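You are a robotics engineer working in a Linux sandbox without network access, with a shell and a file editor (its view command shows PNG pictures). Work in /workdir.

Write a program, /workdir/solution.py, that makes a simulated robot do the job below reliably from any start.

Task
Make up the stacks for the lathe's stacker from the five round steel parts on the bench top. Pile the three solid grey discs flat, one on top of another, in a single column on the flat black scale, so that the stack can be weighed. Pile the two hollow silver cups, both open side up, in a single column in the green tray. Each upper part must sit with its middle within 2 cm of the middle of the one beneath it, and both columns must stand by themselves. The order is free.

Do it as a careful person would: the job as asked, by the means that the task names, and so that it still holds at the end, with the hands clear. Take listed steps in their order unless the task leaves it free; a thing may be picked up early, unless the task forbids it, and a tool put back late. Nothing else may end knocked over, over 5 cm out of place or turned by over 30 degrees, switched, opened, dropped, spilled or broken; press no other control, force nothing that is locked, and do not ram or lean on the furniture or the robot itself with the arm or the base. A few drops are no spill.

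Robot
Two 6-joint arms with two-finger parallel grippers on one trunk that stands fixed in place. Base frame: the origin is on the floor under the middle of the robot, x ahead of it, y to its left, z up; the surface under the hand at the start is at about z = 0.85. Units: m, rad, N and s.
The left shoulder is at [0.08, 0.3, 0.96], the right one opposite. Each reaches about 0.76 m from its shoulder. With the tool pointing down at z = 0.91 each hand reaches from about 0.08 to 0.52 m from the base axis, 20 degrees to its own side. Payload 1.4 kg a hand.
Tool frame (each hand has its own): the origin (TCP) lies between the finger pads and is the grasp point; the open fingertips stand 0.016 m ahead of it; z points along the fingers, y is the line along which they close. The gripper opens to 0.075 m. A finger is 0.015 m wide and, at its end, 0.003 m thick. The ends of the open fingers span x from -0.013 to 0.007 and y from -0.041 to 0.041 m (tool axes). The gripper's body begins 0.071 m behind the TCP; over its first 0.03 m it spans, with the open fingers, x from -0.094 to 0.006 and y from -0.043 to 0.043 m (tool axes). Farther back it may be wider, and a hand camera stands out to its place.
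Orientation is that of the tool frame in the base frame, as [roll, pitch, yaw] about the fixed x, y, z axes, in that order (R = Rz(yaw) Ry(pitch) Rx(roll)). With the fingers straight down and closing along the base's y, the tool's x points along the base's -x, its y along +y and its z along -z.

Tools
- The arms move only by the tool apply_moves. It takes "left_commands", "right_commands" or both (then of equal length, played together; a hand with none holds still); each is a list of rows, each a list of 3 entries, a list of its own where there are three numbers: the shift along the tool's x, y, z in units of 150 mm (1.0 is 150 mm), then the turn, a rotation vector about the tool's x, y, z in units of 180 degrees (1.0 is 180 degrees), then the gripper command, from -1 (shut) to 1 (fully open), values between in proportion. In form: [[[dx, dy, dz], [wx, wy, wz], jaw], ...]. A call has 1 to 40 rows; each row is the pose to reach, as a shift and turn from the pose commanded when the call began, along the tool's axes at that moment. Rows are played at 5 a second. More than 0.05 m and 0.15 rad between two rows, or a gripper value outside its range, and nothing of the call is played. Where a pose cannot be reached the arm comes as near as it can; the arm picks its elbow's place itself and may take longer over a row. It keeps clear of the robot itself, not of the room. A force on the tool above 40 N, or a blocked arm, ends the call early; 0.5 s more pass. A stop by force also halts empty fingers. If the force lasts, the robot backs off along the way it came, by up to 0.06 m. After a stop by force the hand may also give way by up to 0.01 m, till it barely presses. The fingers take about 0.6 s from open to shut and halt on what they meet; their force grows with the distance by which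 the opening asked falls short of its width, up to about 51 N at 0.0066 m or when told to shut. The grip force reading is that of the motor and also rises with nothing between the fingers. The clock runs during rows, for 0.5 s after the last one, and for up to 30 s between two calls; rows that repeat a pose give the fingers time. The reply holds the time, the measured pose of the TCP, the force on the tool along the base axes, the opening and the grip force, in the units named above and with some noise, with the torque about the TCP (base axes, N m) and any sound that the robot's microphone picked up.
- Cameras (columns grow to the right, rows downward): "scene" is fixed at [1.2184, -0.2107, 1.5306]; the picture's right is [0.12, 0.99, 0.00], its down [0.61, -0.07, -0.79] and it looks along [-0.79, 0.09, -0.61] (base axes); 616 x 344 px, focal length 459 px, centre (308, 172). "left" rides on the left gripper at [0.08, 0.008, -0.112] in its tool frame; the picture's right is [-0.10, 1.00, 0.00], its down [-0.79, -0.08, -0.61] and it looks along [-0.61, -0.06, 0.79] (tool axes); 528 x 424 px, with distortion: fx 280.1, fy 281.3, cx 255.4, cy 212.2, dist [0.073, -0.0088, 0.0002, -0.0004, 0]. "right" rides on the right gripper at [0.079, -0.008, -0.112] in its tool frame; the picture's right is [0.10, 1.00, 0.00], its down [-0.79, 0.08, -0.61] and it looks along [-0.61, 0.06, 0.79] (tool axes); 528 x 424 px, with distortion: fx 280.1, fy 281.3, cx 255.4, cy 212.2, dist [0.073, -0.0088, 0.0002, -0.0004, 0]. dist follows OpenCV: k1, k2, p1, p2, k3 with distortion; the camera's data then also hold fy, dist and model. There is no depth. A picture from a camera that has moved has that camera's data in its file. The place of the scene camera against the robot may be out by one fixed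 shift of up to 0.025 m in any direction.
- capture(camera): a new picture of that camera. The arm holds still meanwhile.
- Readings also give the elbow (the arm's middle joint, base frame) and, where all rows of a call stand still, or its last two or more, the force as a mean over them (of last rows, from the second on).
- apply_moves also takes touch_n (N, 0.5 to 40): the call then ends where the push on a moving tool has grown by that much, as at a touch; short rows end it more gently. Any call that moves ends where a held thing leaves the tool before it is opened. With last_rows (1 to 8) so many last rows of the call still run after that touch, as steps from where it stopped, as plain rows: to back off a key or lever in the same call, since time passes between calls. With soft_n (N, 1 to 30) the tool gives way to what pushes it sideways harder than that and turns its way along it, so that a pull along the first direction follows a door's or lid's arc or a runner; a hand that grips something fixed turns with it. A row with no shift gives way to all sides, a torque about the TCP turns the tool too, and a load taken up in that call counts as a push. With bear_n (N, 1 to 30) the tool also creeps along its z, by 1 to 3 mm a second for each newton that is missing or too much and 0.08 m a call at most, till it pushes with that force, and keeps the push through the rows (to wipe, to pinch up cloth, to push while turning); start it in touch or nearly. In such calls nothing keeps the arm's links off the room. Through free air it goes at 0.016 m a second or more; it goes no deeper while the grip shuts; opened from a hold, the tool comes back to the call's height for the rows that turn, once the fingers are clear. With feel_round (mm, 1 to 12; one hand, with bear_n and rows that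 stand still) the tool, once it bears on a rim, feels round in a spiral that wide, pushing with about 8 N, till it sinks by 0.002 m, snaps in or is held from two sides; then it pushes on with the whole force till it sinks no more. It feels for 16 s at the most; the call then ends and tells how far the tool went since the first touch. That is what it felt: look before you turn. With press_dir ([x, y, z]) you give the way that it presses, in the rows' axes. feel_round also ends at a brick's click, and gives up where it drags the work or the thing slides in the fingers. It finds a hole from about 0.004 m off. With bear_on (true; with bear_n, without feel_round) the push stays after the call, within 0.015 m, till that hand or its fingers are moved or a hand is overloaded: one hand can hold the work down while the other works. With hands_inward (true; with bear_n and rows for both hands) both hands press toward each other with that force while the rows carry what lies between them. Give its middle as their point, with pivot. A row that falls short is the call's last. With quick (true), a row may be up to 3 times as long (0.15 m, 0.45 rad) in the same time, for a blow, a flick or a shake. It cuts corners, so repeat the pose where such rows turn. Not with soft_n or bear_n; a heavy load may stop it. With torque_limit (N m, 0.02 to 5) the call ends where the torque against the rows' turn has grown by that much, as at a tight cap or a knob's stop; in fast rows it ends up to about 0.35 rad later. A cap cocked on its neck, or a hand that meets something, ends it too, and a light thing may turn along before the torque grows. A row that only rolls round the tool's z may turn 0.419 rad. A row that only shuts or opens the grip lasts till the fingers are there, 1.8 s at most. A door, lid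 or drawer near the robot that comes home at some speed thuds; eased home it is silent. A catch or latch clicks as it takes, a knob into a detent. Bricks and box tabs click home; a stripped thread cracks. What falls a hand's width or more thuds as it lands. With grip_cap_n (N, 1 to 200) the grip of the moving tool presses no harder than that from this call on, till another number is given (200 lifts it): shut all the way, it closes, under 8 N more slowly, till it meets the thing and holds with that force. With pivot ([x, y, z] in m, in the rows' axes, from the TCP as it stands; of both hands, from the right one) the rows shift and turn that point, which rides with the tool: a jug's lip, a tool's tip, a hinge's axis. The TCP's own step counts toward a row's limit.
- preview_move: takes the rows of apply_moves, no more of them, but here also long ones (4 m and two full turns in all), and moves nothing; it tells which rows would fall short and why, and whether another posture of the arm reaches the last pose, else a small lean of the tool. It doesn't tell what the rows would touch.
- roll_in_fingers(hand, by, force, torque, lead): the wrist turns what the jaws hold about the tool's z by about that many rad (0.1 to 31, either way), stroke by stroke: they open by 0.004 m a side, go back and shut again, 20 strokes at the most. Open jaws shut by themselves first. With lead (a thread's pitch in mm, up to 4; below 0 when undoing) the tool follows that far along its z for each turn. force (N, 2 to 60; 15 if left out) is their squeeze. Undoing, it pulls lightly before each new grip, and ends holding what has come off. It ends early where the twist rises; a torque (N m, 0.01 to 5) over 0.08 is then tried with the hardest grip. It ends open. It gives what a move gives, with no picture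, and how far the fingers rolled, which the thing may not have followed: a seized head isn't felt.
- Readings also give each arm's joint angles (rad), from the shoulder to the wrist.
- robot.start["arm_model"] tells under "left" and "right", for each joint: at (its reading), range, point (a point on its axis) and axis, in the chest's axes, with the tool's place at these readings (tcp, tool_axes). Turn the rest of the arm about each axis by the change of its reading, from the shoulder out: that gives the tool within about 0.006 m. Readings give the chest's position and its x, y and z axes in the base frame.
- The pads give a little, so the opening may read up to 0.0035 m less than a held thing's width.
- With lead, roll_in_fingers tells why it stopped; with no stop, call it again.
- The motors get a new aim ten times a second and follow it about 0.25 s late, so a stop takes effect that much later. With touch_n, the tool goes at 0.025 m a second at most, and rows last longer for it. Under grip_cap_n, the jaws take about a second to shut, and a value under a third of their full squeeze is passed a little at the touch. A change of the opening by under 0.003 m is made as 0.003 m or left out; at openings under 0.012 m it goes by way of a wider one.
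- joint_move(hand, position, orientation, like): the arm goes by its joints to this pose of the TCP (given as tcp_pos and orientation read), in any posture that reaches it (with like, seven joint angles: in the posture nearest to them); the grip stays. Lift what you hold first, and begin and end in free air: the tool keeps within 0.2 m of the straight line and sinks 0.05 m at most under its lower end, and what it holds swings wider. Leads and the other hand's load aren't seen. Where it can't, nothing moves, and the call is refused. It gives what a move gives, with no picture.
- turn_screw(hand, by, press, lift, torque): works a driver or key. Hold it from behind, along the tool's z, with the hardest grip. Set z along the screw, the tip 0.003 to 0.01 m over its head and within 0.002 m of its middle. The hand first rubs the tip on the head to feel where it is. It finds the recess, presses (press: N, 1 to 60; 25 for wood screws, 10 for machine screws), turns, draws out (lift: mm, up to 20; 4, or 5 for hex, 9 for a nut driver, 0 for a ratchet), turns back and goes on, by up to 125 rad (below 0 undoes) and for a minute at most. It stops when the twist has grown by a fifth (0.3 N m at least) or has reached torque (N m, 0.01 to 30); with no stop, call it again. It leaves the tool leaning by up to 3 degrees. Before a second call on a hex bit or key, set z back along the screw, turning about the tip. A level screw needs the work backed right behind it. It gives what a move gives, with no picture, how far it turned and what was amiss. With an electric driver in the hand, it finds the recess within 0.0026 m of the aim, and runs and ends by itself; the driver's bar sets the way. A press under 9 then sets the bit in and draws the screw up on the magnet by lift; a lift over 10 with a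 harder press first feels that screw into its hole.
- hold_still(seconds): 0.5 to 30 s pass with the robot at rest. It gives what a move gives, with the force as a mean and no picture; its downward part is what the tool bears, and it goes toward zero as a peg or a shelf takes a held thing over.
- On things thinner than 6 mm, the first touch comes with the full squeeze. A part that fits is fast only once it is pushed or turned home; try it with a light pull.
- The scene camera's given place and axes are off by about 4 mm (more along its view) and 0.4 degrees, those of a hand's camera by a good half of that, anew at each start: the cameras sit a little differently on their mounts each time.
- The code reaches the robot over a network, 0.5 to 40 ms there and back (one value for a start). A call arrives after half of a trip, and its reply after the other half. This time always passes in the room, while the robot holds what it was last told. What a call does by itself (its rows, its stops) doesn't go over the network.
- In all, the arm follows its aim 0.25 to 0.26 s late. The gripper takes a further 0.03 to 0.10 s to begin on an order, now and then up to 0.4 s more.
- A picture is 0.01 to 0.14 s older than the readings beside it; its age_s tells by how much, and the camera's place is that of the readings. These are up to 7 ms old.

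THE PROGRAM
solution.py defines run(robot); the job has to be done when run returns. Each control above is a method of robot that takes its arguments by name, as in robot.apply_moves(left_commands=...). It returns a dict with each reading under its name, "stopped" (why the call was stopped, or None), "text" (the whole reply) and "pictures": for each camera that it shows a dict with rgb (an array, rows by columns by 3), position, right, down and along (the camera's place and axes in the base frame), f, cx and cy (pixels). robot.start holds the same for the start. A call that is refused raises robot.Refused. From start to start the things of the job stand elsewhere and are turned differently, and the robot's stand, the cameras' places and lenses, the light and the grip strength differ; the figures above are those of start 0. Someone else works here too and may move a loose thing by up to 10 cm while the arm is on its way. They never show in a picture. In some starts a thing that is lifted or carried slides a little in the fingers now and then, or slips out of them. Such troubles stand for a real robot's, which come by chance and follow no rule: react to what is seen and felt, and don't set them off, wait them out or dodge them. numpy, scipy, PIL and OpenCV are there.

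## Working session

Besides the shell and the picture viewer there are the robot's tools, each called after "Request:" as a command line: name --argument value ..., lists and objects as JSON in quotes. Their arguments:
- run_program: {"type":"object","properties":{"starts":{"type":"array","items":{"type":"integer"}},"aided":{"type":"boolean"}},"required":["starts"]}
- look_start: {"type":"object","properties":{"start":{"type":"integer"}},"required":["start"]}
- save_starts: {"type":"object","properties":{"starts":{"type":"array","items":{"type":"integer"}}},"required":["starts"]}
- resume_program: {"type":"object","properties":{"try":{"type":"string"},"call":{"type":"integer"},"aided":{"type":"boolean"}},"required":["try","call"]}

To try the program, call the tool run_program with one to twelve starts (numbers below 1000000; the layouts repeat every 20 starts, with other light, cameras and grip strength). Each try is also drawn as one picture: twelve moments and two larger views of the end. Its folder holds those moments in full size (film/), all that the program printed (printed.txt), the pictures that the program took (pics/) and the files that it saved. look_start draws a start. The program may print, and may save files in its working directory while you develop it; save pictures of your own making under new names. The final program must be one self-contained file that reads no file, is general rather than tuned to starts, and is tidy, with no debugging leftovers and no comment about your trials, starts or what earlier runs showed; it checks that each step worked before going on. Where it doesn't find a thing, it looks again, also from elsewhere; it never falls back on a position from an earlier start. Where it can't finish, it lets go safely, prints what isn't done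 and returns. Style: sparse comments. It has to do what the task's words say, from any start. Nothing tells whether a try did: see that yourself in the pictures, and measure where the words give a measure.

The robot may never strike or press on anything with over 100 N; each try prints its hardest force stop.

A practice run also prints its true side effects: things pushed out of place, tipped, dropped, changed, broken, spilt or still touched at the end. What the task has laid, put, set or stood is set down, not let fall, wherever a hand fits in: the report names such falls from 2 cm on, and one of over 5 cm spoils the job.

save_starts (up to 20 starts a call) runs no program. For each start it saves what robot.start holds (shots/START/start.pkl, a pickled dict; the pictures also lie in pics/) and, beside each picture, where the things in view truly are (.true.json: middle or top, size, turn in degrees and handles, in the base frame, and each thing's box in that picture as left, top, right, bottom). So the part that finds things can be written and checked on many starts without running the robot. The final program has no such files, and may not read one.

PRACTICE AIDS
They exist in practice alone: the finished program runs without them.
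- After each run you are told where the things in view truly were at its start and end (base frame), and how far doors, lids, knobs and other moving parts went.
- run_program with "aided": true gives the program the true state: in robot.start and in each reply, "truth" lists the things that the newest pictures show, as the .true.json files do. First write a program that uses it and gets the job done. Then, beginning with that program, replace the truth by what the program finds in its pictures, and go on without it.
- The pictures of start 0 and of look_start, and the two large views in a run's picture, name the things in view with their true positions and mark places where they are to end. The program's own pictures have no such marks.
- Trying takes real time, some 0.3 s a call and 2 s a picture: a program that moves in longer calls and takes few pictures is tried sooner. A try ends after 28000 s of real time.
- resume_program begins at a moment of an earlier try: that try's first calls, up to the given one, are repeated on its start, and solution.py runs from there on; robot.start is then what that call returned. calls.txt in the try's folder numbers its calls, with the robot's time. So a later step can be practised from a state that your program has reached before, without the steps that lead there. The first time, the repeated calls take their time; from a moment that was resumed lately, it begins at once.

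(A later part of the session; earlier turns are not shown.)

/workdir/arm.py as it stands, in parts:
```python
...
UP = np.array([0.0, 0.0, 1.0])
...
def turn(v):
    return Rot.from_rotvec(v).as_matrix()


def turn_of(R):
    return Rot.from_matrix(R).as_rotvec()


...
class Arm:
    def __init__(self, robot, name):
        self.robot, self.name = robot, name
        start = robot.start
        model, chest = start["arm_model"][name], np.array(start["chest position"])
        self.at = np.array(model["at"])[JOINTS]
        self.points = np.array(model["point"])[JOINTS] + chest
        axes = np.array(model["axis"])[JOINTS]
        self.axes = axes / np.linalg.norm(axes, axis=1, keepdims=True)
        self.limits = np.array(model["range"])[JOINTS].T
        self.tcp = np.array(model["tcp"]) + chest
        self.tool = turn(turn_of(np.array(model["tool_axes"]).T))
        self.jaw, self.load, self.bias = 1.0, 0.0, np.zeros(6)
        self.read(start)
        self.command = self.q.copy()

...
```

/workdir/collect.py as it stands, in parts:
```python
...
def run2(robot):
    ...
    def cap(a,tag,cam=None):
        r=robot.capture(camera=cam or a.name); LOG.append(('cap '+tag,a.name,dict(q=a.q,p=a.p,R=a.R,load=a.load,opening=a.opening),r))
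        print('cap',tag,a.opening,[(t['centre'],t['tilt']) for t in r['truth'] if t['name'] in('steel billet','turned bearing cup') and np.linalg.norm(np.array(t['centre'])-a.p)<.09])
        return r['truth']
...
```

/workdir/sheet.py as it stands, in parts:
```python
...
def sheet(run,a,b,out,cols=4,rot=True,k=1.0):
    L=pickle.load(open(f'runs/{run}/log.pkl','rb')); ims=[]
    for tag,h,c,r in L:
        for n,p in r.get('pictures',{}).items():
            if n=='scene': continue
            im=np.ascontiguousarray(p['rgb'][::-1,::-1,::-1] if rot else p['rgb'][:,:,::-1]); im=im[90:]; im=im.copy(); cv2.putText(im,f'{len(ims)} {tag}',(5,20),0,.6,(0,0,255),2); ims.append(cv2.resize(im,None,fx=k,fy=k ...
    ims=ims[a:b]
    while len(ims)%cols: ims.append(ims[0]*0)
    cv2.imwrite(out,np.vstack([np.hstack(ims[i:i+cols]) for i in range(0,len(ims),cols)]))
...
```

```bash
cd /workdir; cat > vis.py <<'E'
import cv2
import numpy as np
from arm import *

RADIUS = 0.03
HEIGHT = {"disc": 0.028, "cup": 0.027}
# Visible circles of a part: radius, depth below its top, and the half that shows.
RINGS = {
    "disc": [(0.0294, 0.0006, "near"), (0.0290, 0.0, "far"), (0.0297, 0.0275, "near")],
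    "cup": [(0.0287, 0.0005, "near"), (0.0286, 0.0, "far"), (0.024, 0.0, "near"), (0.024, 0.0, "far"),
            (0.0295, 0.0155, "near"), (0.0297, 0.0265, "near")],
}


def unit(v):
    return v / np.linalg.norm(v, axis=-1, keepdims=True)


def sample(image, uv):
    flat = uv.reshape(-1, 2).astype(np.float32)
    pad = -len(flat) % 1024
    grid = np.vstack([flat, np.zeros((pad, 2), np.float32)]).reshape(-1, 1024, 2)
    out = cv2.remap(image, grid, None, cv2.INTER_LINEAR)
    return out.reshape(len(flat) + pad, -1)[:len(flat)].reshape(uv.shape[:-1] + image.shape[2:])


class View:
    def __init__(self, picture):
        self.rgb = picture["rgb"].astype(np.float32)
        self.eye = np.array(picture["position"], float)
        self.axes = turn(turn_of(np.array([picture["right"], picture["down"], picture["along"]]).T))
        self.focal = np.array([picture["f"], picture.get("fy", picture["f"])])
        self.centre = np.array([picture["cx"], picture["cy"]])
        self.dist = np.array(picture.get("dist", np.zeros(5)), float)
        self.fields = {}

    def project(self, points):
        local = (points - self.eye) @ self.axes
        xy = local[..., :2] / np.maximum(local[..., 2:], 0.01)
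        r2 = np.minimum((xy * xy).sum(-1, keepdims=True), 2.0)
        return xy * (1 + r2 * (self.dist[0] + r2 * self.dist[1])) * self.focal + self.centre

    def edges(self, blur=0.0):
        """Edge direction as a double-angle vector, of length near 1 on a clear edge."""
        if blur not in self.fields:
            if blur:
                self.fields[blur] = cv2.GaussianBlur(self.edges(), (0, 0), blur)
            else:
                image = cv2.GaussianBlur(self.rgb, (0, 0), 0.7)
                gx, gy = (cv2.Scharr(image, -1, *d) / 32 for d in ((1, 0), (0, 1)))
                xx, yy, xy = (gx * gx).mean(2), (gy * gy).mean(2), (gx * gy).mean(2)
                self.floor = 4 * np.percentile(xx + yy, 35) + 4
                self.tensor = np.dstack([xx - yy, 2 * xy])
                self.fields[blur] = self.tensor / (np.sqrt(xx + yy + self.floor) * (np.sqrt(xx + yy) + np.sqrt(self.floor)))[..., None]
        return self.fields[blur]

    def trace(self, points, tangents):
        uv = self.project(points)
        along = unit(self.project(points + 1e-3 * tangents) - uv + 1e-9)
        return uv, along[..., ::-1] * [1, -1]

    def strength(self, field, uv, normal):
        value = sample(field, uv)
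        return (value[..., 0] * (normal[..., 0] ** 2 - normal[..., 1] ** 2)
                + value[..., 1] * 2 * normal[..., 0] * normal[..., 1])


def outline(kind, tops, axis, eye, n):
    """Points and tangents along the edges that parts with these top middles show to the eye."""
    away = eye - tops
    away = away - (away @ axis)[..., None] * axis
    u = unit(away)[..., None, :]
    v = np.cross(axis, u)
    limb = np.arccos(np.minimum(RADIUS / np.linalg.norm(away, axis=-1), 0.9))[..., None, None]
    t = ((np.arange(n) + 0.5) / n * 2 - 1)[:, None]
    points, tangents = [], []
    for radius, depth, half in RINGS[kind]:
        angle = t * limb if half == "near" else np.pi + t * (np.pi - limb)
        points.append(radius * (np.cos(angle) * u + np.sin(angle) * v) - depth * axis)
        tangents.append(np.cos(angle) * v - np.sin(angle) * u)
    depth = np.linspace(0.004, 0.023, n // 3)[:, None]
    for side in (-1, 1):
        radius = RADIUS if kind == "disc" else np.where(depth < 0.0155, 0.0292, RADIUS)
        points.append(radius * (np.cos(limb) * u + side * np.sin(limb) * v) - depth * axis)
        tangents.append(np.broadcast_to(axis, points[-1].shape))
    return tops[..., None, :] + np.concatenate(points, -2), np.concatenate(tangents, -2)


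def match(view, kind, tops, axis=UP, blur=0.0, n=9):
    uv, normal = view.trace(*outline(kind, tops, axis, view.eye, n))
    return view.strength(view.edges(blur), uv, normal).mean(-1)


def fit_edges(view, shape, spread, widths=(3, 3, 2, 2, 1.5, 1, 1, 1)):
    """Pulls shape(x) onto the picture's edges; x starts at zero, with this prior spread."""
    x = np.zeros(len(spread))
    field = view.edges()
    for width in widths:
        uv, normal = view.trace(*shape(x))
        J = np.stack([((view.project(shape(x + 0.01 * d)[0]) - uv) * normal).sum(-1) * 100
                      for d in np.diag(spread)], -1)
        t = np.linspace(-2.5, 2.5, 21) * width
        at = uv[:, None] + t[:, None] * normal[:, None]
        raw = np.maximum(view.strength(view.tensor, at, normal[:, None]), 0)
        pull = raw * np.exp(-0.5 * (t / width) ** 2) + 1e-6
        miss = (pull * t).sum(1) / pull.sum(1)
        sure = pull.max(1) / (pull.max(1) + 2 * view.floor)
        weight = sure / (1 + (miss / width) ** 2) / (0.5 + width) ** 2
        info = J.T @ (J * weight[:, None]) + np.eye(len(x))
        x += 1.4 * spread * np.linalg.solve(info, J.T @ (weight * miss) - x / spread)
    uv, normal = view.trace(*shape(x))
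    return x, view.strength(field, uv, normal), info / np.outer(spread, spread)


def fit_part(view, kind, top, axis, lean):
    def pose(x):
        return top + x[:3], turn([x[3], x[4], 0]) @ axis
    x, seen, info = fit_edges(view, lambda x: outline(kind, *pose(x), view.eye, 24),
                              np.array([0.02, 0.02, 0.02, lean, lean]))
    return (seen.mean(), *pose(x), info)


def peaks(points, scores, gap, count):
    found, scores = [], scores.copy()
    for _ in range(count):
        best = scores.argmax()
        found.append(points[best])
        scores[np.linalg.norm(points - points[best], axis=1) < gap] = -1
    return found


def locate(view, kind, top, axis=UP, across=0.025, deep=0.02, lean=0.06):
    ray = unit(top - view.eye)
    side = unit(np.cross(ray, axis))
    pixel = np.linalg.norm(top - view.eye) / view.focal[0]
    step = max(0.0012, 2 * pixel)
    a = np.arange(-across, across + 1e-6, step)
    grid = np.stack(np.meshgrid(a, a, np.linspace(-deep, deep, 5)), -1).reshape(-1, 3)
    tops = top + grid @ np.array([side, np.cross(ray, side), ray])
    scores = match(view, kind, tops, axis, blur=2.0)
    return max((fit_part(view, kind, t, axis, lean) for t in peaks(tops, scores, 0.006, 4)), key=lambda f: f[0])
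E
cat > dev.py <<'E'
import pickle,cv2,numpy as np
from vis import *
np.set_printoptions(suppress=True,linewidth=220,precision=4)
KIND={'steel billet':'disc','turned bearing cup':'cup'}
def caps(run):
    st,L=pickle.load(open(f'runs/{run}/log.pkl','rb'))
    for tag,h,s,r in L:
        if tag.startswith('cap'):
            (cam,p),=r['pictures'].items(); yield st,tag[4:],h,s,cam,p,r.get('truth')
def parts(T): return [(KIND[t['name']],np.array(t['centre'])+[0,0,HEIGHT[KIND[t['name']]]/2],t) for t in T if t['name'] in KIND]
def crop(view,kind,top,axis,txt,size=300,extra=()):
    uv=view.project(outline(kind,top,axis,view.eye,24)[0]); c=uv.mean(0); w=max(np.ptp(uv,axis=0).max()*1.5,20); k=size/w
    s=-1 if np.any(view.dist) else 1
    M=np.array([[s*k,0,size/2-s*k*c[0]],[0,s*k,size/2-s*k*c[1]]])
    im=cv2.warpAffine(view.rgb[:,:,::-1].astype(np.uint8),M,(size,size),flags=cv2.INTER_CUBIC)
    for q in uv@M[:,:2].T+M[:,2]: cv2.circle(im,(int(q[0]*8),int(q[1]*8)),8,(0,0,255),-1,cv2.LINE_AA,3)
    for i,t in enumerate(txt.split('\n')): cv2.putText(im,t,(3,14+15*i),0,.45,(0,255,255),1,cv2.LINE_AA)
    return im
def tile(ims,cols,out='v/t.png'):
    ims=list(ims)
    while len(ims)%cols: ims.append(ims[0]*0)
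    cv2.imwrite(out,np.vstack([np.hstack(ims[i:i+cols]) for i in range(0,len(ims),cols)]))
E
cat > /tmp/e.py <<'E'
import sys,time; sys.path.insert(0,'/workdir')
from dev import *
for run in sys.argv[1:]:
  ims=[]
  for st,tag,h,s,cam,p,T in caps(run):
    if cam=='scene' or tag in('set','carry','stop'): continue
    v=View(p); P=sorted(parts(T),key=lambda x:np.linalg.norm(x[1]-s['p']))
    kind,top,t=P[0]
    t0=time.time(); sc,top2,ax,info=locate(v,kind,top)
    e=np.degrees(np.cross(ax,UP)); Rc=turn(np.cross(ax,UP)); pe=top-(s['p']+Rc@(top2-s['p']))
    f=unit(s['R'][:,2]*[1,1,0]); l=np.cross(UP,f); B=np.array([f,l,UP])
    print(run,h,f'{tag:6s}',kind,round(sc,2),'q',np.round(s['q'][:4],2),'rot(f,l)',np.round(B@e,1)[:2],'tcp err',np.round(B@pe*1000,1),t['tilt'],round(time.time()-t0,2))
    ims.append(crop(v,kind,top2,ax,f'{tag} {sc:.2f}'))
  tile(ims,6,f'v/{run}.png')
E
python3 /tmp/e.py 005_start2 005_start3 005_start5
```

```text
005_start2 left look   disc 0.76 q [ 0.11 -0.27  2.08  0.81] rot(f,l) [ 0.2 -0.2] tcp err [2.4 1.2 8.1] 0 0.15
005_start2 left hover  disc 0.76 q [0.11 0.03 2.1  0.48] rot(f,l) [ 0.1 -0.3] tcp err [0.3 0.3 5.3] 0 0.18
005_start2 left down   disc 0.7 q [0.11 0.11 2.19 0.33] rot(f,l) [-0.1 -0.9] tcp err [-0.  -0.7  4.6] 0 0.15
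005_start2 left lift   disc 0.75 q [ 0.1  -0.15  2.1   0.68] rot(f,l) [-0.4 -0.6] tcp err [-1.3  0.7  3.9] 0 0.15
005_start2 left above  disc 0.58 q [0.52 0.92 0.79 0.91] rot(f,l) [-0.6 -0.4] tcp err [-0.8 -1.4  2. ] 1 0.15
005_start2 left away   disc 0.58 q [0.52 0.8  0.86 0.96] rot(f,l) [-0.1  0.4] tcp err [ 3.1 -1.7  3.3] 0 0.13
005_start2 left look   disc 0.78 q [ 0.37 -0.23  2.05  0.76] rot(f,l) [ 0.5 -0.3] tcp err [ 2.5 -0.9  7.4] 0 0.1
005_start2 left hover  disc 0.73 q [0.37 0.07 2.06 0.44] rot(f,l) [ 0.4 -0.3] tcp err [ 0.7 -2.6  4.6] 0 0.15
005_start2 left down   disc 0.65 q [0.37 0.15 2.16 0.28] rot(f,l) [ 0.6 -0.5] tcp err [-0.2 -2.4  4.4] 0 0.15
005_start2 left lift   disc 0.65 q [ 0.36 -0.1   2.05  0.65] rot(f,l) [-0.1 -1.1] tcp err [-1.3 -1.2  3.9] 1 0.15
005_start2 left above  disc 0.58 q [0.52 0.89 0.75 0.95] rot(f,l) [-0.1 -0.9] tcp err [-0.7 -4.6  2.1] 1 0.15
005_start2 left away   disc 0.75 q [0.52 0.8  0.76 1.03] rot(f,l) [ 0.2 -0.3] tcp err [ 3.7 -2.3  3.3] 0 0.14
005_start2 left look   disc 0.58 q [0.04 0.57 1.16 0.8 ] rot(f,l) [-0.4 -0.1] tcp err [2.8 2.6 7.1] 0 0.1
005_start2 left hover  disc 0.67 q [0.04 0.88 0.9  0.73] rot(f,l) [-0.2 -0.6] tcp err [1.3 1.7 4.6] 0 0.15
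005_start2 left down   disc 0.6 q [0.04 0.92 0.99 0.6 ] rot(f,l) [-1.2 -0.7] tcp err [0.5 1.8 4.6] 0 0.15
005_start2 left lift   disc 0.65 q [0.04 0.74 0.88 0.92] rot(f,l) [-1.9 -0.9] tcp err [-0.9  0.1  2.2] 2 0.15
005_start2 left above  disc 0.63 q [0.52 0.79 0.84 0.88] rot(f,l) [-1.3 -1.1] tcp err [-0.5 -4.5  1.8] 1 0.17
005_start2 left away   disc 0.67 q [0.52 0.76 0.73 1.03] rot(f,l) [ 0.4 -0.6] tcp err [ 3.  -4.1  3.7] 0 0.14
005_start2 right look   cup 0.46 q [ 0.38 -0.03  1.9   0.68] rot(f,l) [-1.   2.1] tcp err [-6.3  1.1  1. ] 0 0.15
005_start2 right hover  cup 0.5 q [0.38 0.26 1.86 0.43] rot(f,l) [0.  2.1] tcp err [-4.8 -2.1 -3. ] 0 0.28
005_start2 right down   cup 0.56 q [0.38 0.34 1.93 0.27] rot(f,l) [0.3 1.2] tcp err [-4.8 -4.6 -2.9] 0 0.23
005_start2 right lift   cup 0.55 q [0.38 0.09 1.89 0.57] rot(f,l) [0.8 1.5] tcp err [-8.2 -1.7 -2.1] 1 0.24
005_start2 right above  cup 0.58 q [-0.02  0.96  0.81  0.78] rot(f,l) [0.8 1.9] tcp err [-5.8 -0.5 -3.2] 1 0.24
005_start2 right away   cup 0.67 q [-0.02  0.84  0.87  0.84] rot(f,l) [0.8 2.4] tcp err [-0.4 -0.2 -5.5] 0 0.22
005_start2 right look   cup 0.51 q [0.29 0.44 1.36 0.72] rot(f,l) [-1.1  1.8] tcp err [-6.5  2.5 -0.8] 0 0.15
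005_start2 right hover  cup 0.49 q [0.29 0.74 1.16 0.61] rot(f,l) [-0.1  2.2] tcp err [-4.1 -2.6 -3. ] 0 0.24
005_start2 right down   cup 0.54 q [0.29 0.79 1.23 0.49] rot(f,l) [0.7 1.2] tcp err [-3.9 -2.8 -3.5] 0 0.28
005_start2 right lift   cup 0.56 q [0.29 0.58 1.27 0.68] rot(f,l) [0.5 0.8] tcp err [-6.6 -2.  -3.7] 1 0.25
005_start2 right above  cup 0.55 q [-0.02  0.92  0.78  0.81] rot(f,l) [1.1 1.3] tcp err [-5.7 -1.5 -4.4] 1 0.24
005_start2 right away   cup 0.75 q [-0.02  0.82  0.82  0.88] rot(f,l) [0.3 3. ] tcp err [-0.5 -1.6 -5.3] 0 0.22
005_start3 left look   disc 0.73 q [ 0.07 -0.02  1.82  0.99] rot(f,l) [-0.5  2.1] tcp err [6.1 3.6 0.7] 0 0.1
005_start3 left hover  disc 0.71 q [0.07 0.27 1.78 0.74] rot(f,l) [-0.3 -1.2] tcp err [ 1.5  2.1 -2.3] 0 0.15
005_start3 left down   disc 0.67 q [0.07 0.33 1.87 0.6 ] rot(f,l) [-0.4 -1.2] tcp err [ 3.8  1.5 -2.5] 0 0.16
005_start3 left lift   disc 0.72 q [0.07 0.11 1.81 0.89] rot(f,l) [-3.2  0.8] tcp err [ 2.6  1.4 -2.3] 0 0.16
005_start3 left above  disc 0.6 q [0.36 0.91 0.77 1.1 ] rot(f,l) [0.1 2.6] tcp err [ 1.3  4.4 -4.2] 0 0.16
005_start3 left away   disc 0.69 q [0.35 0.82 0.76 1.22] rot(f,l) [-0.7  2.3] tcp err [ 5.6  2.9 -4.3] 0 0.13
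005_start3 left look   disc 0.67 q [-0.15  0.09  1.73  0.91] rot(f,l) [-0.3  2. ] tcp err [4.3 2.5 2.5] 0 0.1
005_start3 left hover  disc 0.75 q [-0.15  0.37  1.65  0.7 ] rot(f,l) [-1.5 -1.3] tcp err [ 1.7  2.6 -1.8] 0 0.15
005_start3 left down   disc 0.68 q [-0.15  0.43  1.73  0.56] rot(f,l) [-1.5 -1.2] tcp err [ 4.   2.  -2.5] 0 0.16
005_start3 left lift   disc 0.69 q [-0.15  0.21  1.68  0.84] rot(f,l) [-1.5 -1.2] tcp err [ 2.9  1.2 -4.1] 0 0.15
005_start3 left above  disc 0.65 q [0.36 0.82 0.84 1.07] rot(f,l) [-1.3 -1.4] tcp err [ 2.6  3.8 -4.7] 1 0.15
005_start3 left away   disc 0.72 q [0.35 0.75 0.81 1.17] rot(f,l) [-0.6  1.9] tcp err [ 5.2  3.7 -3.8] 0 0.14
005_start3 left look   disc 0.57 q [-0.05  0.59  1.1   0.9 ] rot(f,l) [-1.1  2.3] tcp err [5.9 5.1 0.7] 0 0.11
005_start3 left hover  disc 0.06 q [-0.05  0.92  0.8   0.86] rot(f,l) [0.1 0. ] tcp err [ 3.1 -1.2  0.6] 0 0.15
005_start3 left look   disc 0.58 q [0.02 0.3  1.48 0.91] rot(f,l) [-0.5  2.6] tcp err [6.2 4.1 2. ] 0 0.1
005_start3 left hover  disc 0.62 q [0.01 0.58 1.35 0.75] rot(f,l) [-1.2  2.1] tcp err [ 5.3  1.3 -2.2] 0 0.14
005_start3 left down   disc 0.65 q [0.02 0.62 1.45 0.61] rot(f,l) [-1.3  1.7] tcp err [ 4.8  3.  -2.2] 0 0.14
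005_start3 left lift   disc 0.78 q [0.02 0.42 1.31 0.97] rot(f,l) [-1.6  1.8] tcp err [ 2.2  2.2 -3. ] 1 0.15
005_start3 left above  disc 0.69 q [0.35 0.8  0.77 1.12] rot(f,l) [-1.3 -0.6] tcp err [ 2.3  4.2 -5.1] 0 0.15
005_start3 left away   disc 0.65 q [0.35 0.76 0.68 1.26] rot(f,l) [-1.2 -1. ] tcp err [ 7.7  2.2 -7.3] 0 0.14
005_start3 right look   cup 0.5 q [0.33 0.58 1.06 1.26] rot(f,l) [-3.6  5.4] tcp err [-4.2 -1.3  1.8] 0 0.16
005_start3 right hover  cup 0.42 q [0.32 0.9  0.77 1.22] rot(f,l) [-3.9  5.8] tcp err [-6.5 -4.8  1.7] 0 0.27
005_start3 right down   cup 0.41 q [0.32 0.92 0.9  1.09] rot(f,l) [-2.9  6.2] tcp err [-6.5 -7.9 -0.5] 0 0.24
005_start3 right lift   cup 0.53 q [0.32 0.71 0.94 1.24] rot(f,l) [-1.5  5.4] tcp err [-3.2 -5.  -5.4] 1 0.24
005_start3 right above  cup 0.59 q [-0.21  0.81  0.99  1.08] rot(f,l) [-1.5  8.4] tcp err [-4.6  2.3 -2.8] 2 0.24
005_start3 right away   cup 0.61 q [-0.21  0.71  1.02  1.17] rot(f,l) [-1.9  6.3] tcp err [-3.4  3.9 -4.2] 0 0.2
005_start3 right look   cup 0.48 q [0.55 0.58 1.05 1.2 ] rot(f,l) [-3.5  5.3] tcp err [-5.7 -4.5 -0.9] 0 0.15
005_start3 right hover  cup 0.47 q [0.56 0.9  0.77 1.14] rot(f,l) [-2.8  5.2] tcp err [ -5.6 -11.   -6.9] 0 0.25
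005_start3 right down   cup 0.45 q [0.55 0.89 0.86 1.06] rot(f,l) [-2.3  2.5] tcp err [ -6.3 -10.5  -6.4] 0 0.24
005_start5 left look   disc 0.78 q [ 0.27 -0.18  2.01  0.79] rot(f,l) [0.2 3.6] tcp err [ 1.8  4.5 -2. ] 0 0.11
005_start5 left hover  disc 0.7 q [0.26 0.13 2.   0.49] rot(f,l) [0.6 3.7] tcp err [ 2.1  0.6 -2.2] 0 0.14
005_start5 left look   disc 0.76 q [ 0.37 -0.06  1.9   0.78] rot(f,l) [0.3 3.7] tcp err [ 1.7  5.2 -2.4] 0 0.11
005_start5 left hover  disc 0.75 q [0.37 0.23 1.87 0.52] rot(f,l) [0.2 3.9] tcp err [ 0.8  1.9 -3.4] 0 0.16
005_start5 left down   disc 0.61 q [0.37 0.29 1.96 0.37] rot(f,l) [2.  1.7] tcp err [ 0.9  2.6 -4.1] 0 0.15
005_start5 left lift   disc 0.69 q [0.37 0.06 1.9  0.66] rot(f,l) [0.4 1.3] tcp err [-1.3  1.2 -5.9] 0 0.16
005_start5 left above  disc 0.64 q [0.52 0.92 0.8  0.9 ] rot(f,l) [0.  1.5] tcp err [-2.7  3.  -7. ] 0 0.16
005_start5 left away   disc 0.62 q [0.52 0.84 0.77 1.01] rot(f,l) [0.3 4.5] tcp err [-0.3  1.5 -5.4] 0 0.14
005_start5 left look   disc 0.73 q [0.02 0.21 1.63 0.75] rot(f,l) [0.5 3.4] tcp err [ 1.4  0.1 -3.6] 0 0.11
005_start5 left hover  disc 0.74 q [0.02 0.49 1.53 0.56] rot(f,l) [1.6 2.7] tcp err [ 0.1 -3.3 -4.6] 0 0.16
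005_start5 left down   disc 0.54 q [0.02 0.55 1.6  0.43] rot(f,l) [-0.8  1.5] tcp err [ 1.2 -1.3 -5.1] 0 0.16
005_start5 left lift   disc 0.65 q [0.02 0.34 1.55 0.7 ] rot(f,l) [-0.4  0.9] tcp err [-0.3 -0.8 -6.9] 1 0.15
005_start5 left above  disc 0.67 q [0.52 0.88 0.77 0.94] rot(f,l) [-0.7  1.2] tcp err [-2.8  2.3 -7.2] 1 0.15
005_start5 left away   disc 0.65 q [0.52 0.81 0.73 1.05] rot(f,l) [0.5 3.8] tcp err [-0.1  3.6 -6.5] 0 0.14
005_start5 left look   disc 0.63 q [0.24 0.68 1.17 0.37] rot(f,l) [-0.7  4. ] tcp err [ 2.6  1.2 -8.4] 0 0.12
005_start5 left hover  disc 0.68 q [0.24 1.03 0.78 0.37] rot(f,l) [-0.8  3.9] tcp err [  2.   -1.5 -10.3] 0 0.15
005_start5 left down   disc 0.59 q [0.23 1.08 0.86 0.26] rot(f,l) [-2.6  3.3] tcp err [ 0.7 -3.3 -9.3] 0 0.15
005_start5 left lift   disc 0.62 q [0.24 0.83 0.89 0.5 ] rot(f,l) [-1.2  2.6] tcp err [ -0.5   0.7 -13.1] 2 0.15
005_start5 left above  disc 0.64 q [0.52 0.5  1.5  0.2 ] rot(f,l) [-0.3  4.2] tcp err [  0.8   2.  -11.7] 1 0.15
005_start5 left away   disc 0.75 q [0.52 0.4  1.48 0.32] rot(f,l) [-0.6  3.9] tcp err [ 2.1  1.6 -9.1] 0 0.15
005_start5 right look   cup 0.52 q [0.43 0.29 1.45 1.22] rot(f,l) [-1.3  5.9] tcp err [ 5.5 -1.8 22.1] 0 0.14
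005_start5 right hover  cup 0.5 q [0.43 0.57 1.33 1.06] rot(f,l) [-0.4  6.9] tcp err [ 1.7 -1.1  7. ] 0 0.27
005_start5 right down   cup 0.54 q [0.43 0.61 1.44 0.92] rot(f,l) [-1.   0.8] tcp err [0.3 0.1 0.4] 0 0.25
005_start5 right lift   cup 0.62 q [0.43 0.41 1.41 1.15] rot(f,l) [-1.8  1.8] tcp err [-1.7 -1.6  1.7] 0 0.23
005_start5 right above  cup 0.63 q [-0.29  0.71  1.18  1.08] rot(f,l) [-1.9  2.9] tcp err [-1.6 -1.2  1.3] 1 0.23
005_start5 right away   cup 0.65 q [-0.29  0.6   1.2   1.17] rot(f,l) [-0.3  7.9] tcp err [ 2.5 -3.7  9.6] 0 0.2
005_start5 right look   cup 0.6 q [0.1  0.61 1.07 0.91] rot(f,l) [-1.   0.1] tcp err [-2.7 -1.7  3.3] 0 0.15
005_start5 right hover  cup 0.58 q [0.1  0.95 0.75 0.87] rot(f,l) [0.2 0.8] tcp err [-3.6 -2.1  2.4] 0 0.23
005_start5 right down   cup 0.59 q [0.1  0.97 0.88 0.73] rot(f,l) [-0.1 -0.8] tcp err [-2.2  0.2  1.1] 0 0.25
005_start5 right lift   cup 0.65 q [0.1  0.76 0.93 0.9 ] rot(f,l) [ 0.2 -0.3] tcp err [-4.6 -2.6  1. ] 1 0.24
005_start5 right above  cup 0.62 q [-0.29  0.33  1.71  0.55] rot(f,l) [-1.4 -0.2] tcp err [-5.  -3.8  2.2] 1 0.24
005_start5 right away   cup 0.69 q [-0.29  0.22  1.69  0.68] rot(f,l) [-1.3  0.5] tcp err [-0.1 -1.3  0.1] 0 0.21
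```

View /workdir/v/005_start2.png

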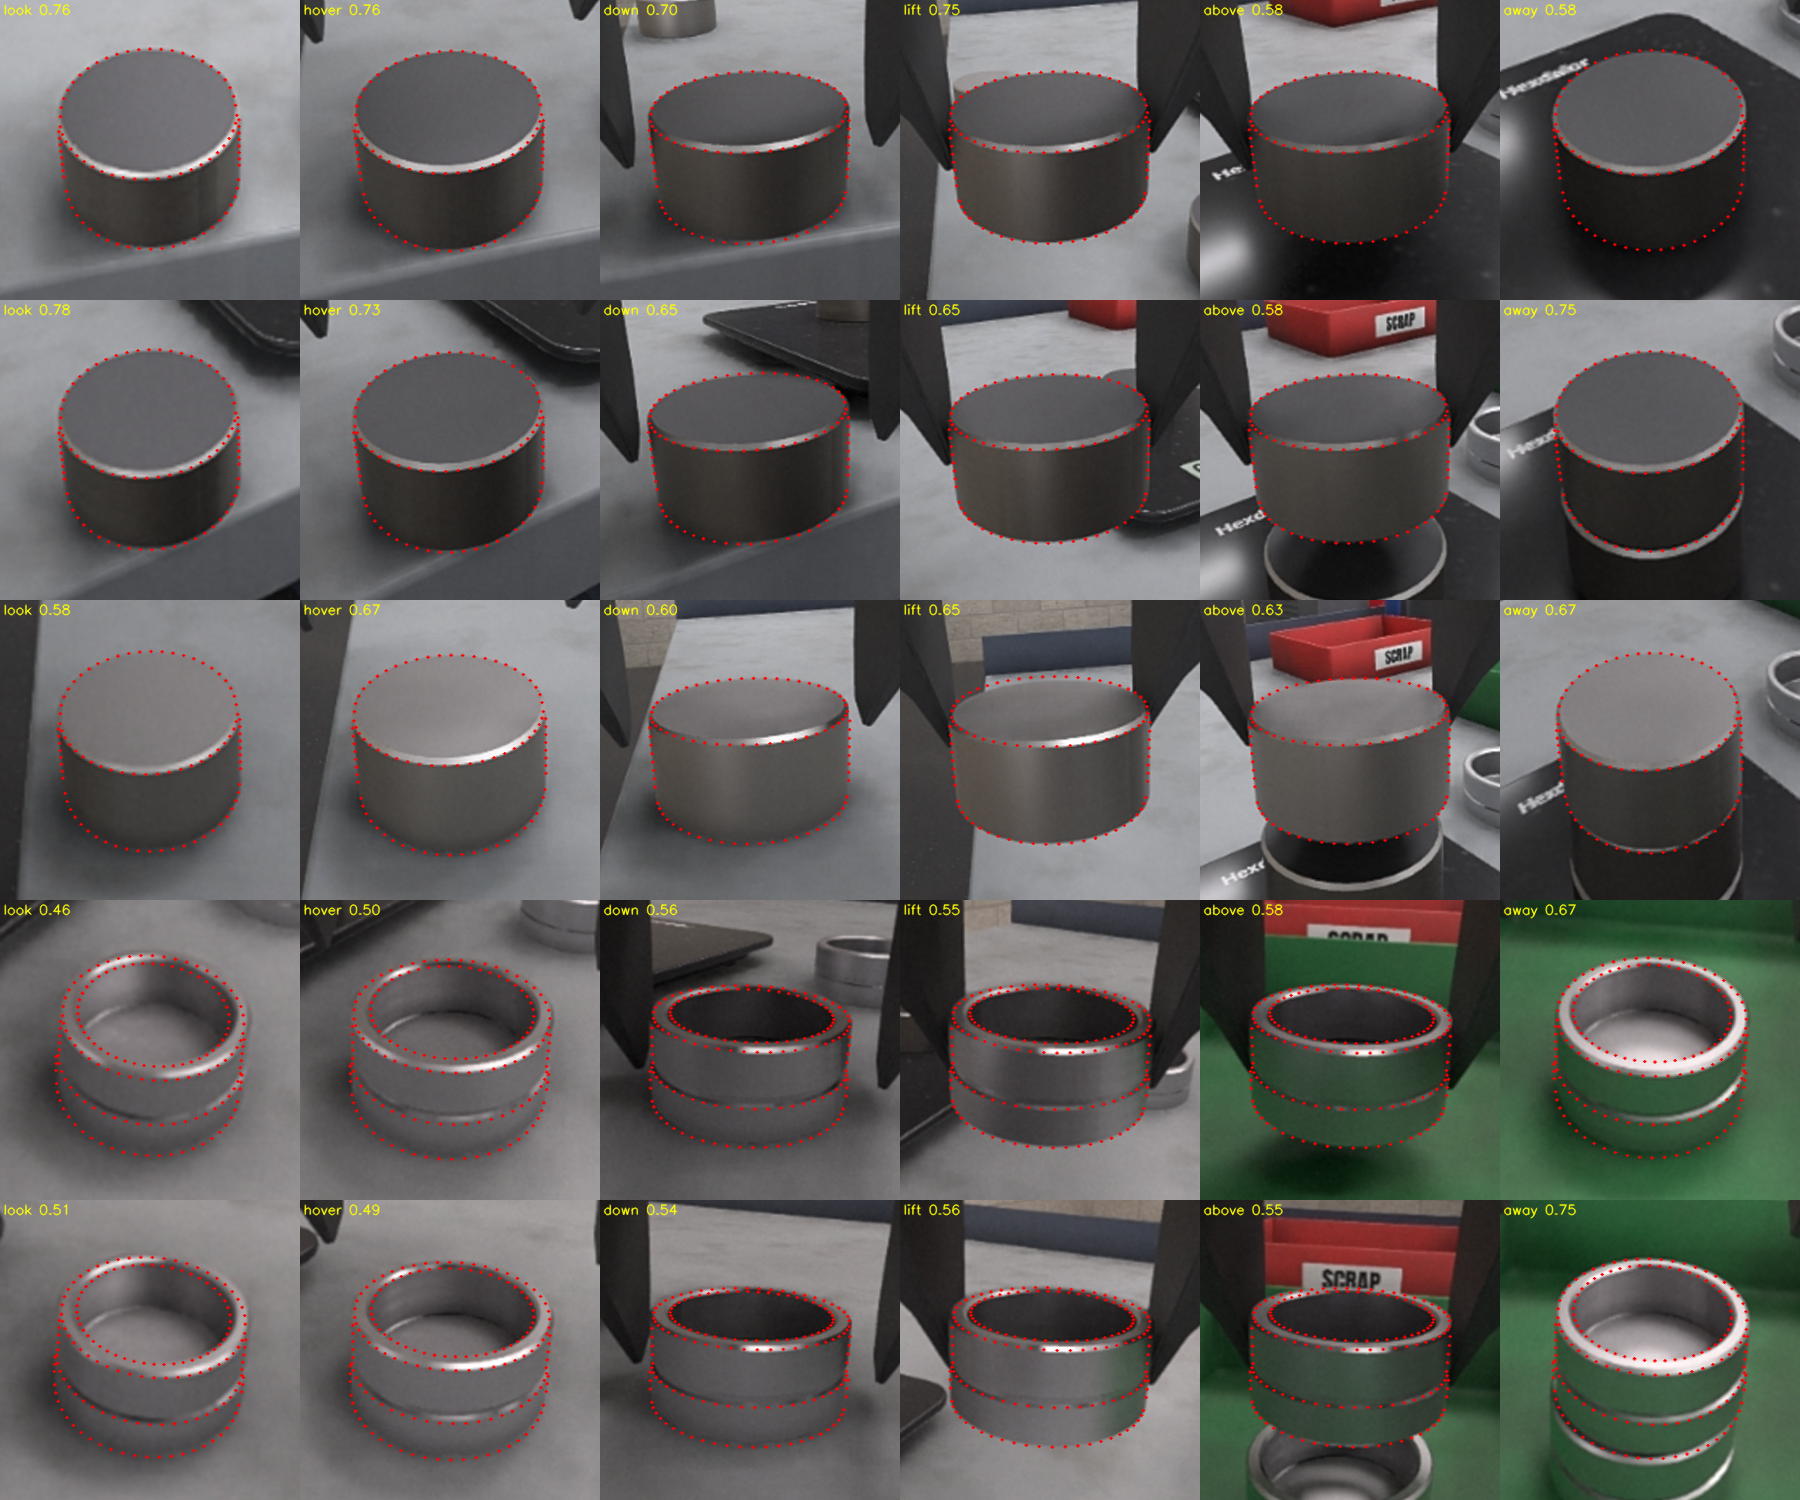

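View /workdir/v/005_start3.png

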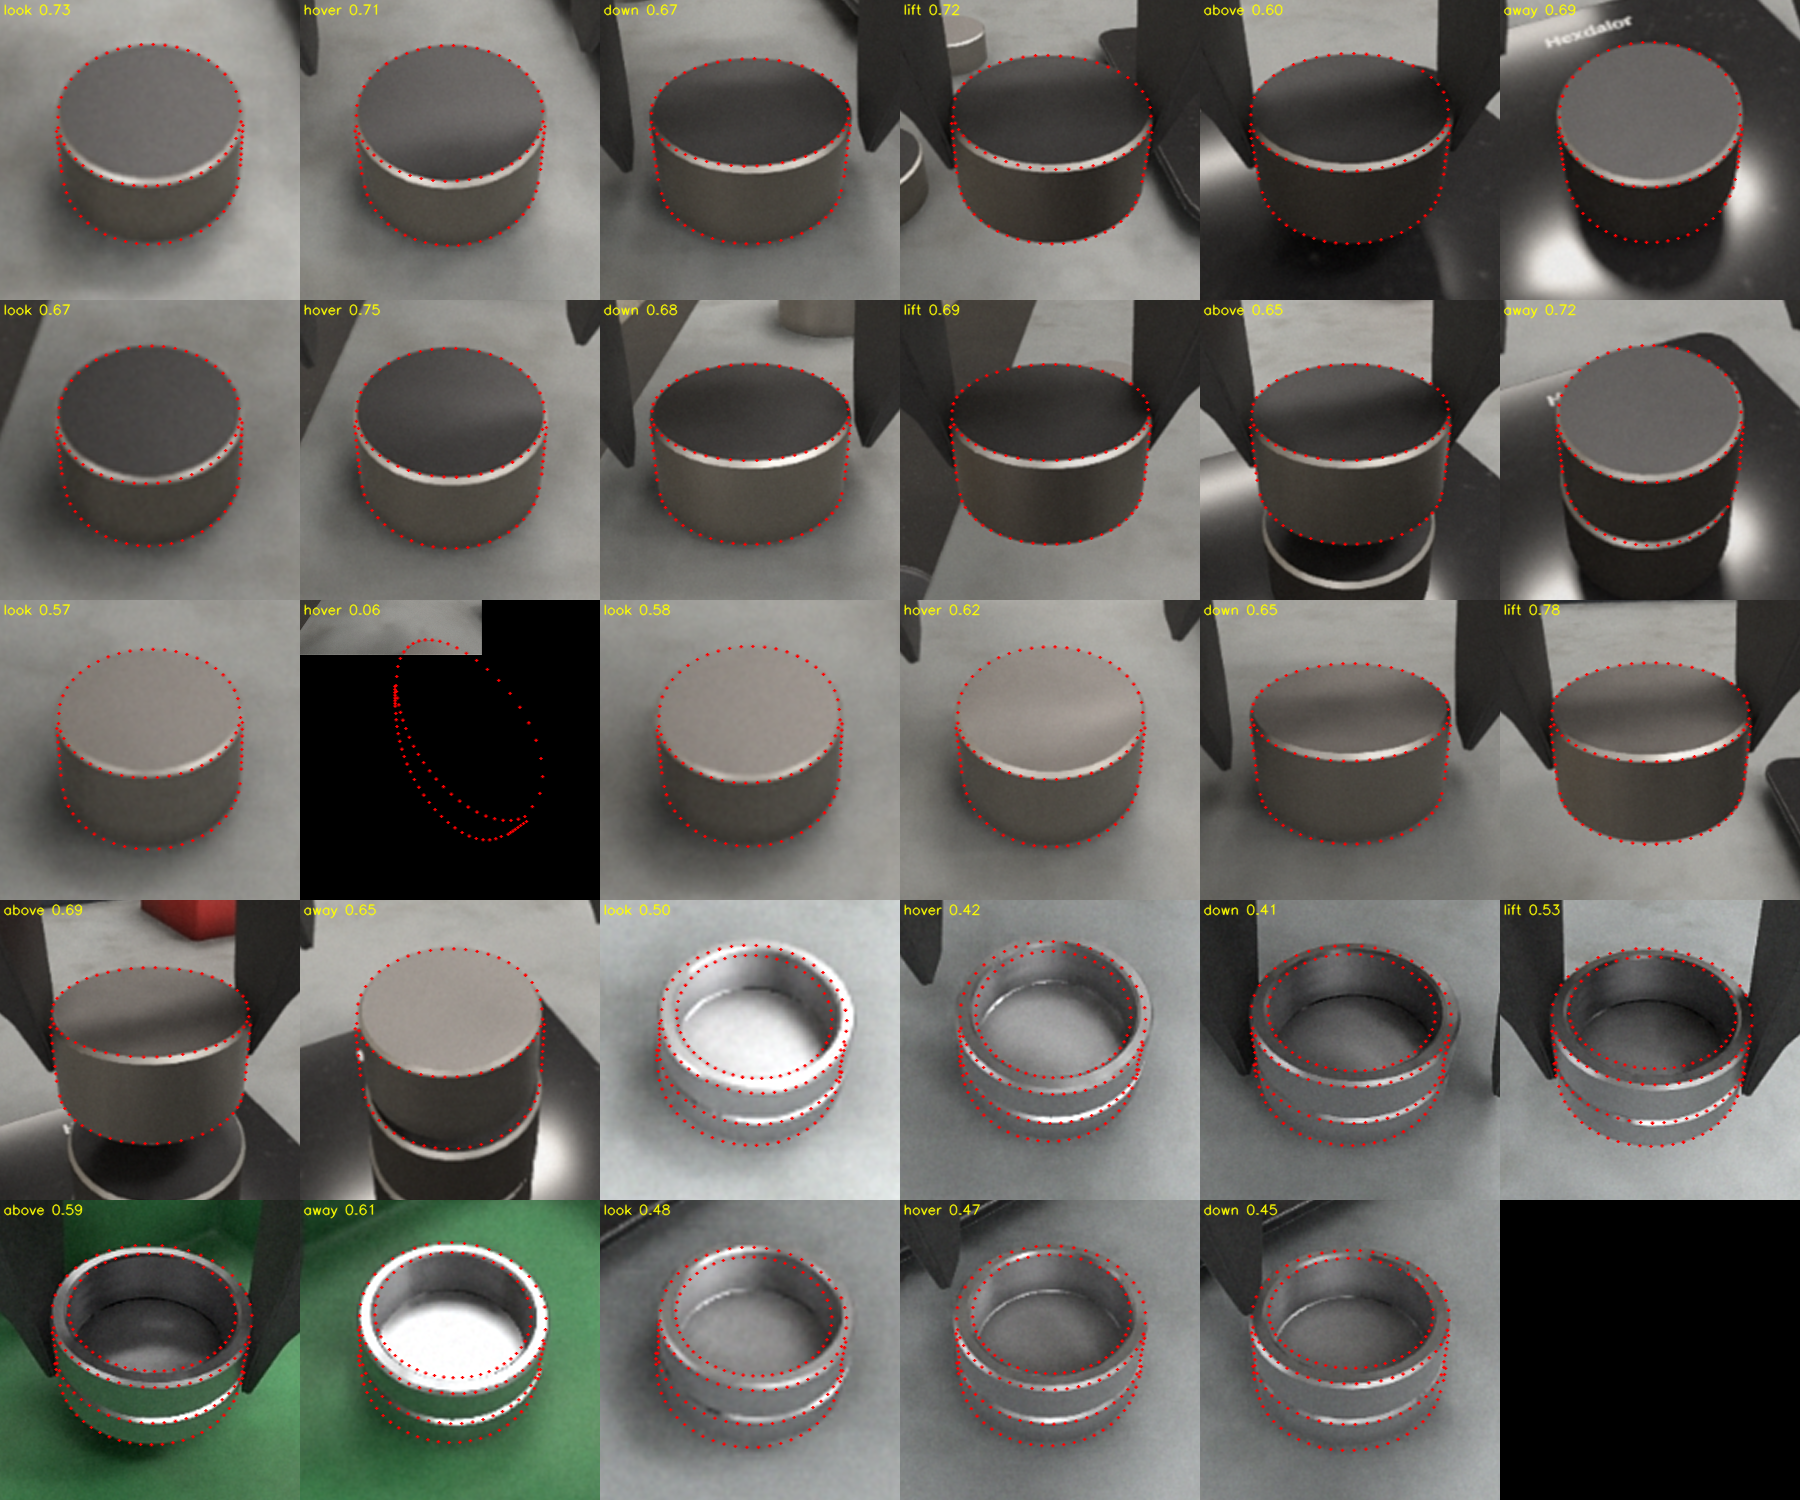

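```bash
cd /workdir; cat > /tmp/f.py <<'E'
import sys; sys.path.insert(0,'/workdir')
from dev import *
ims=[]
for run,idx in (('005_start2',(2,4,11)),('005_start3',(5,)),('005_start5',(10,12))):
  k=0
  for st,tag,h,s,cam,p,T in caps(run):
    if cam!='right': continue
    if k in idx:
        v=View(p); kind,top,t=sorted(parts(T),key=lambda x:np.linalg.norm(x[1]-s['p']))[0]
        sc,top2,ax,info=locate(v,kind,top); uv=v.project(top2-.013*ax)
        c=cv2.getRectSubPix(p['rgb'][:,:,::-1].copy(),(140,120),tuple(map(float,uv)))[::-1,::-1]
        c=cv2.resize(c,None,fx=4.6,fy=4.6,interpolation=cv2.INTER_CUBIC); c=(255*(c/255.)**.7).astype(np.uint8); ims.append(c)
    k+=1
tile(ims,3)
E
python3 /tmp/f.py
```

```text
(no output)
```

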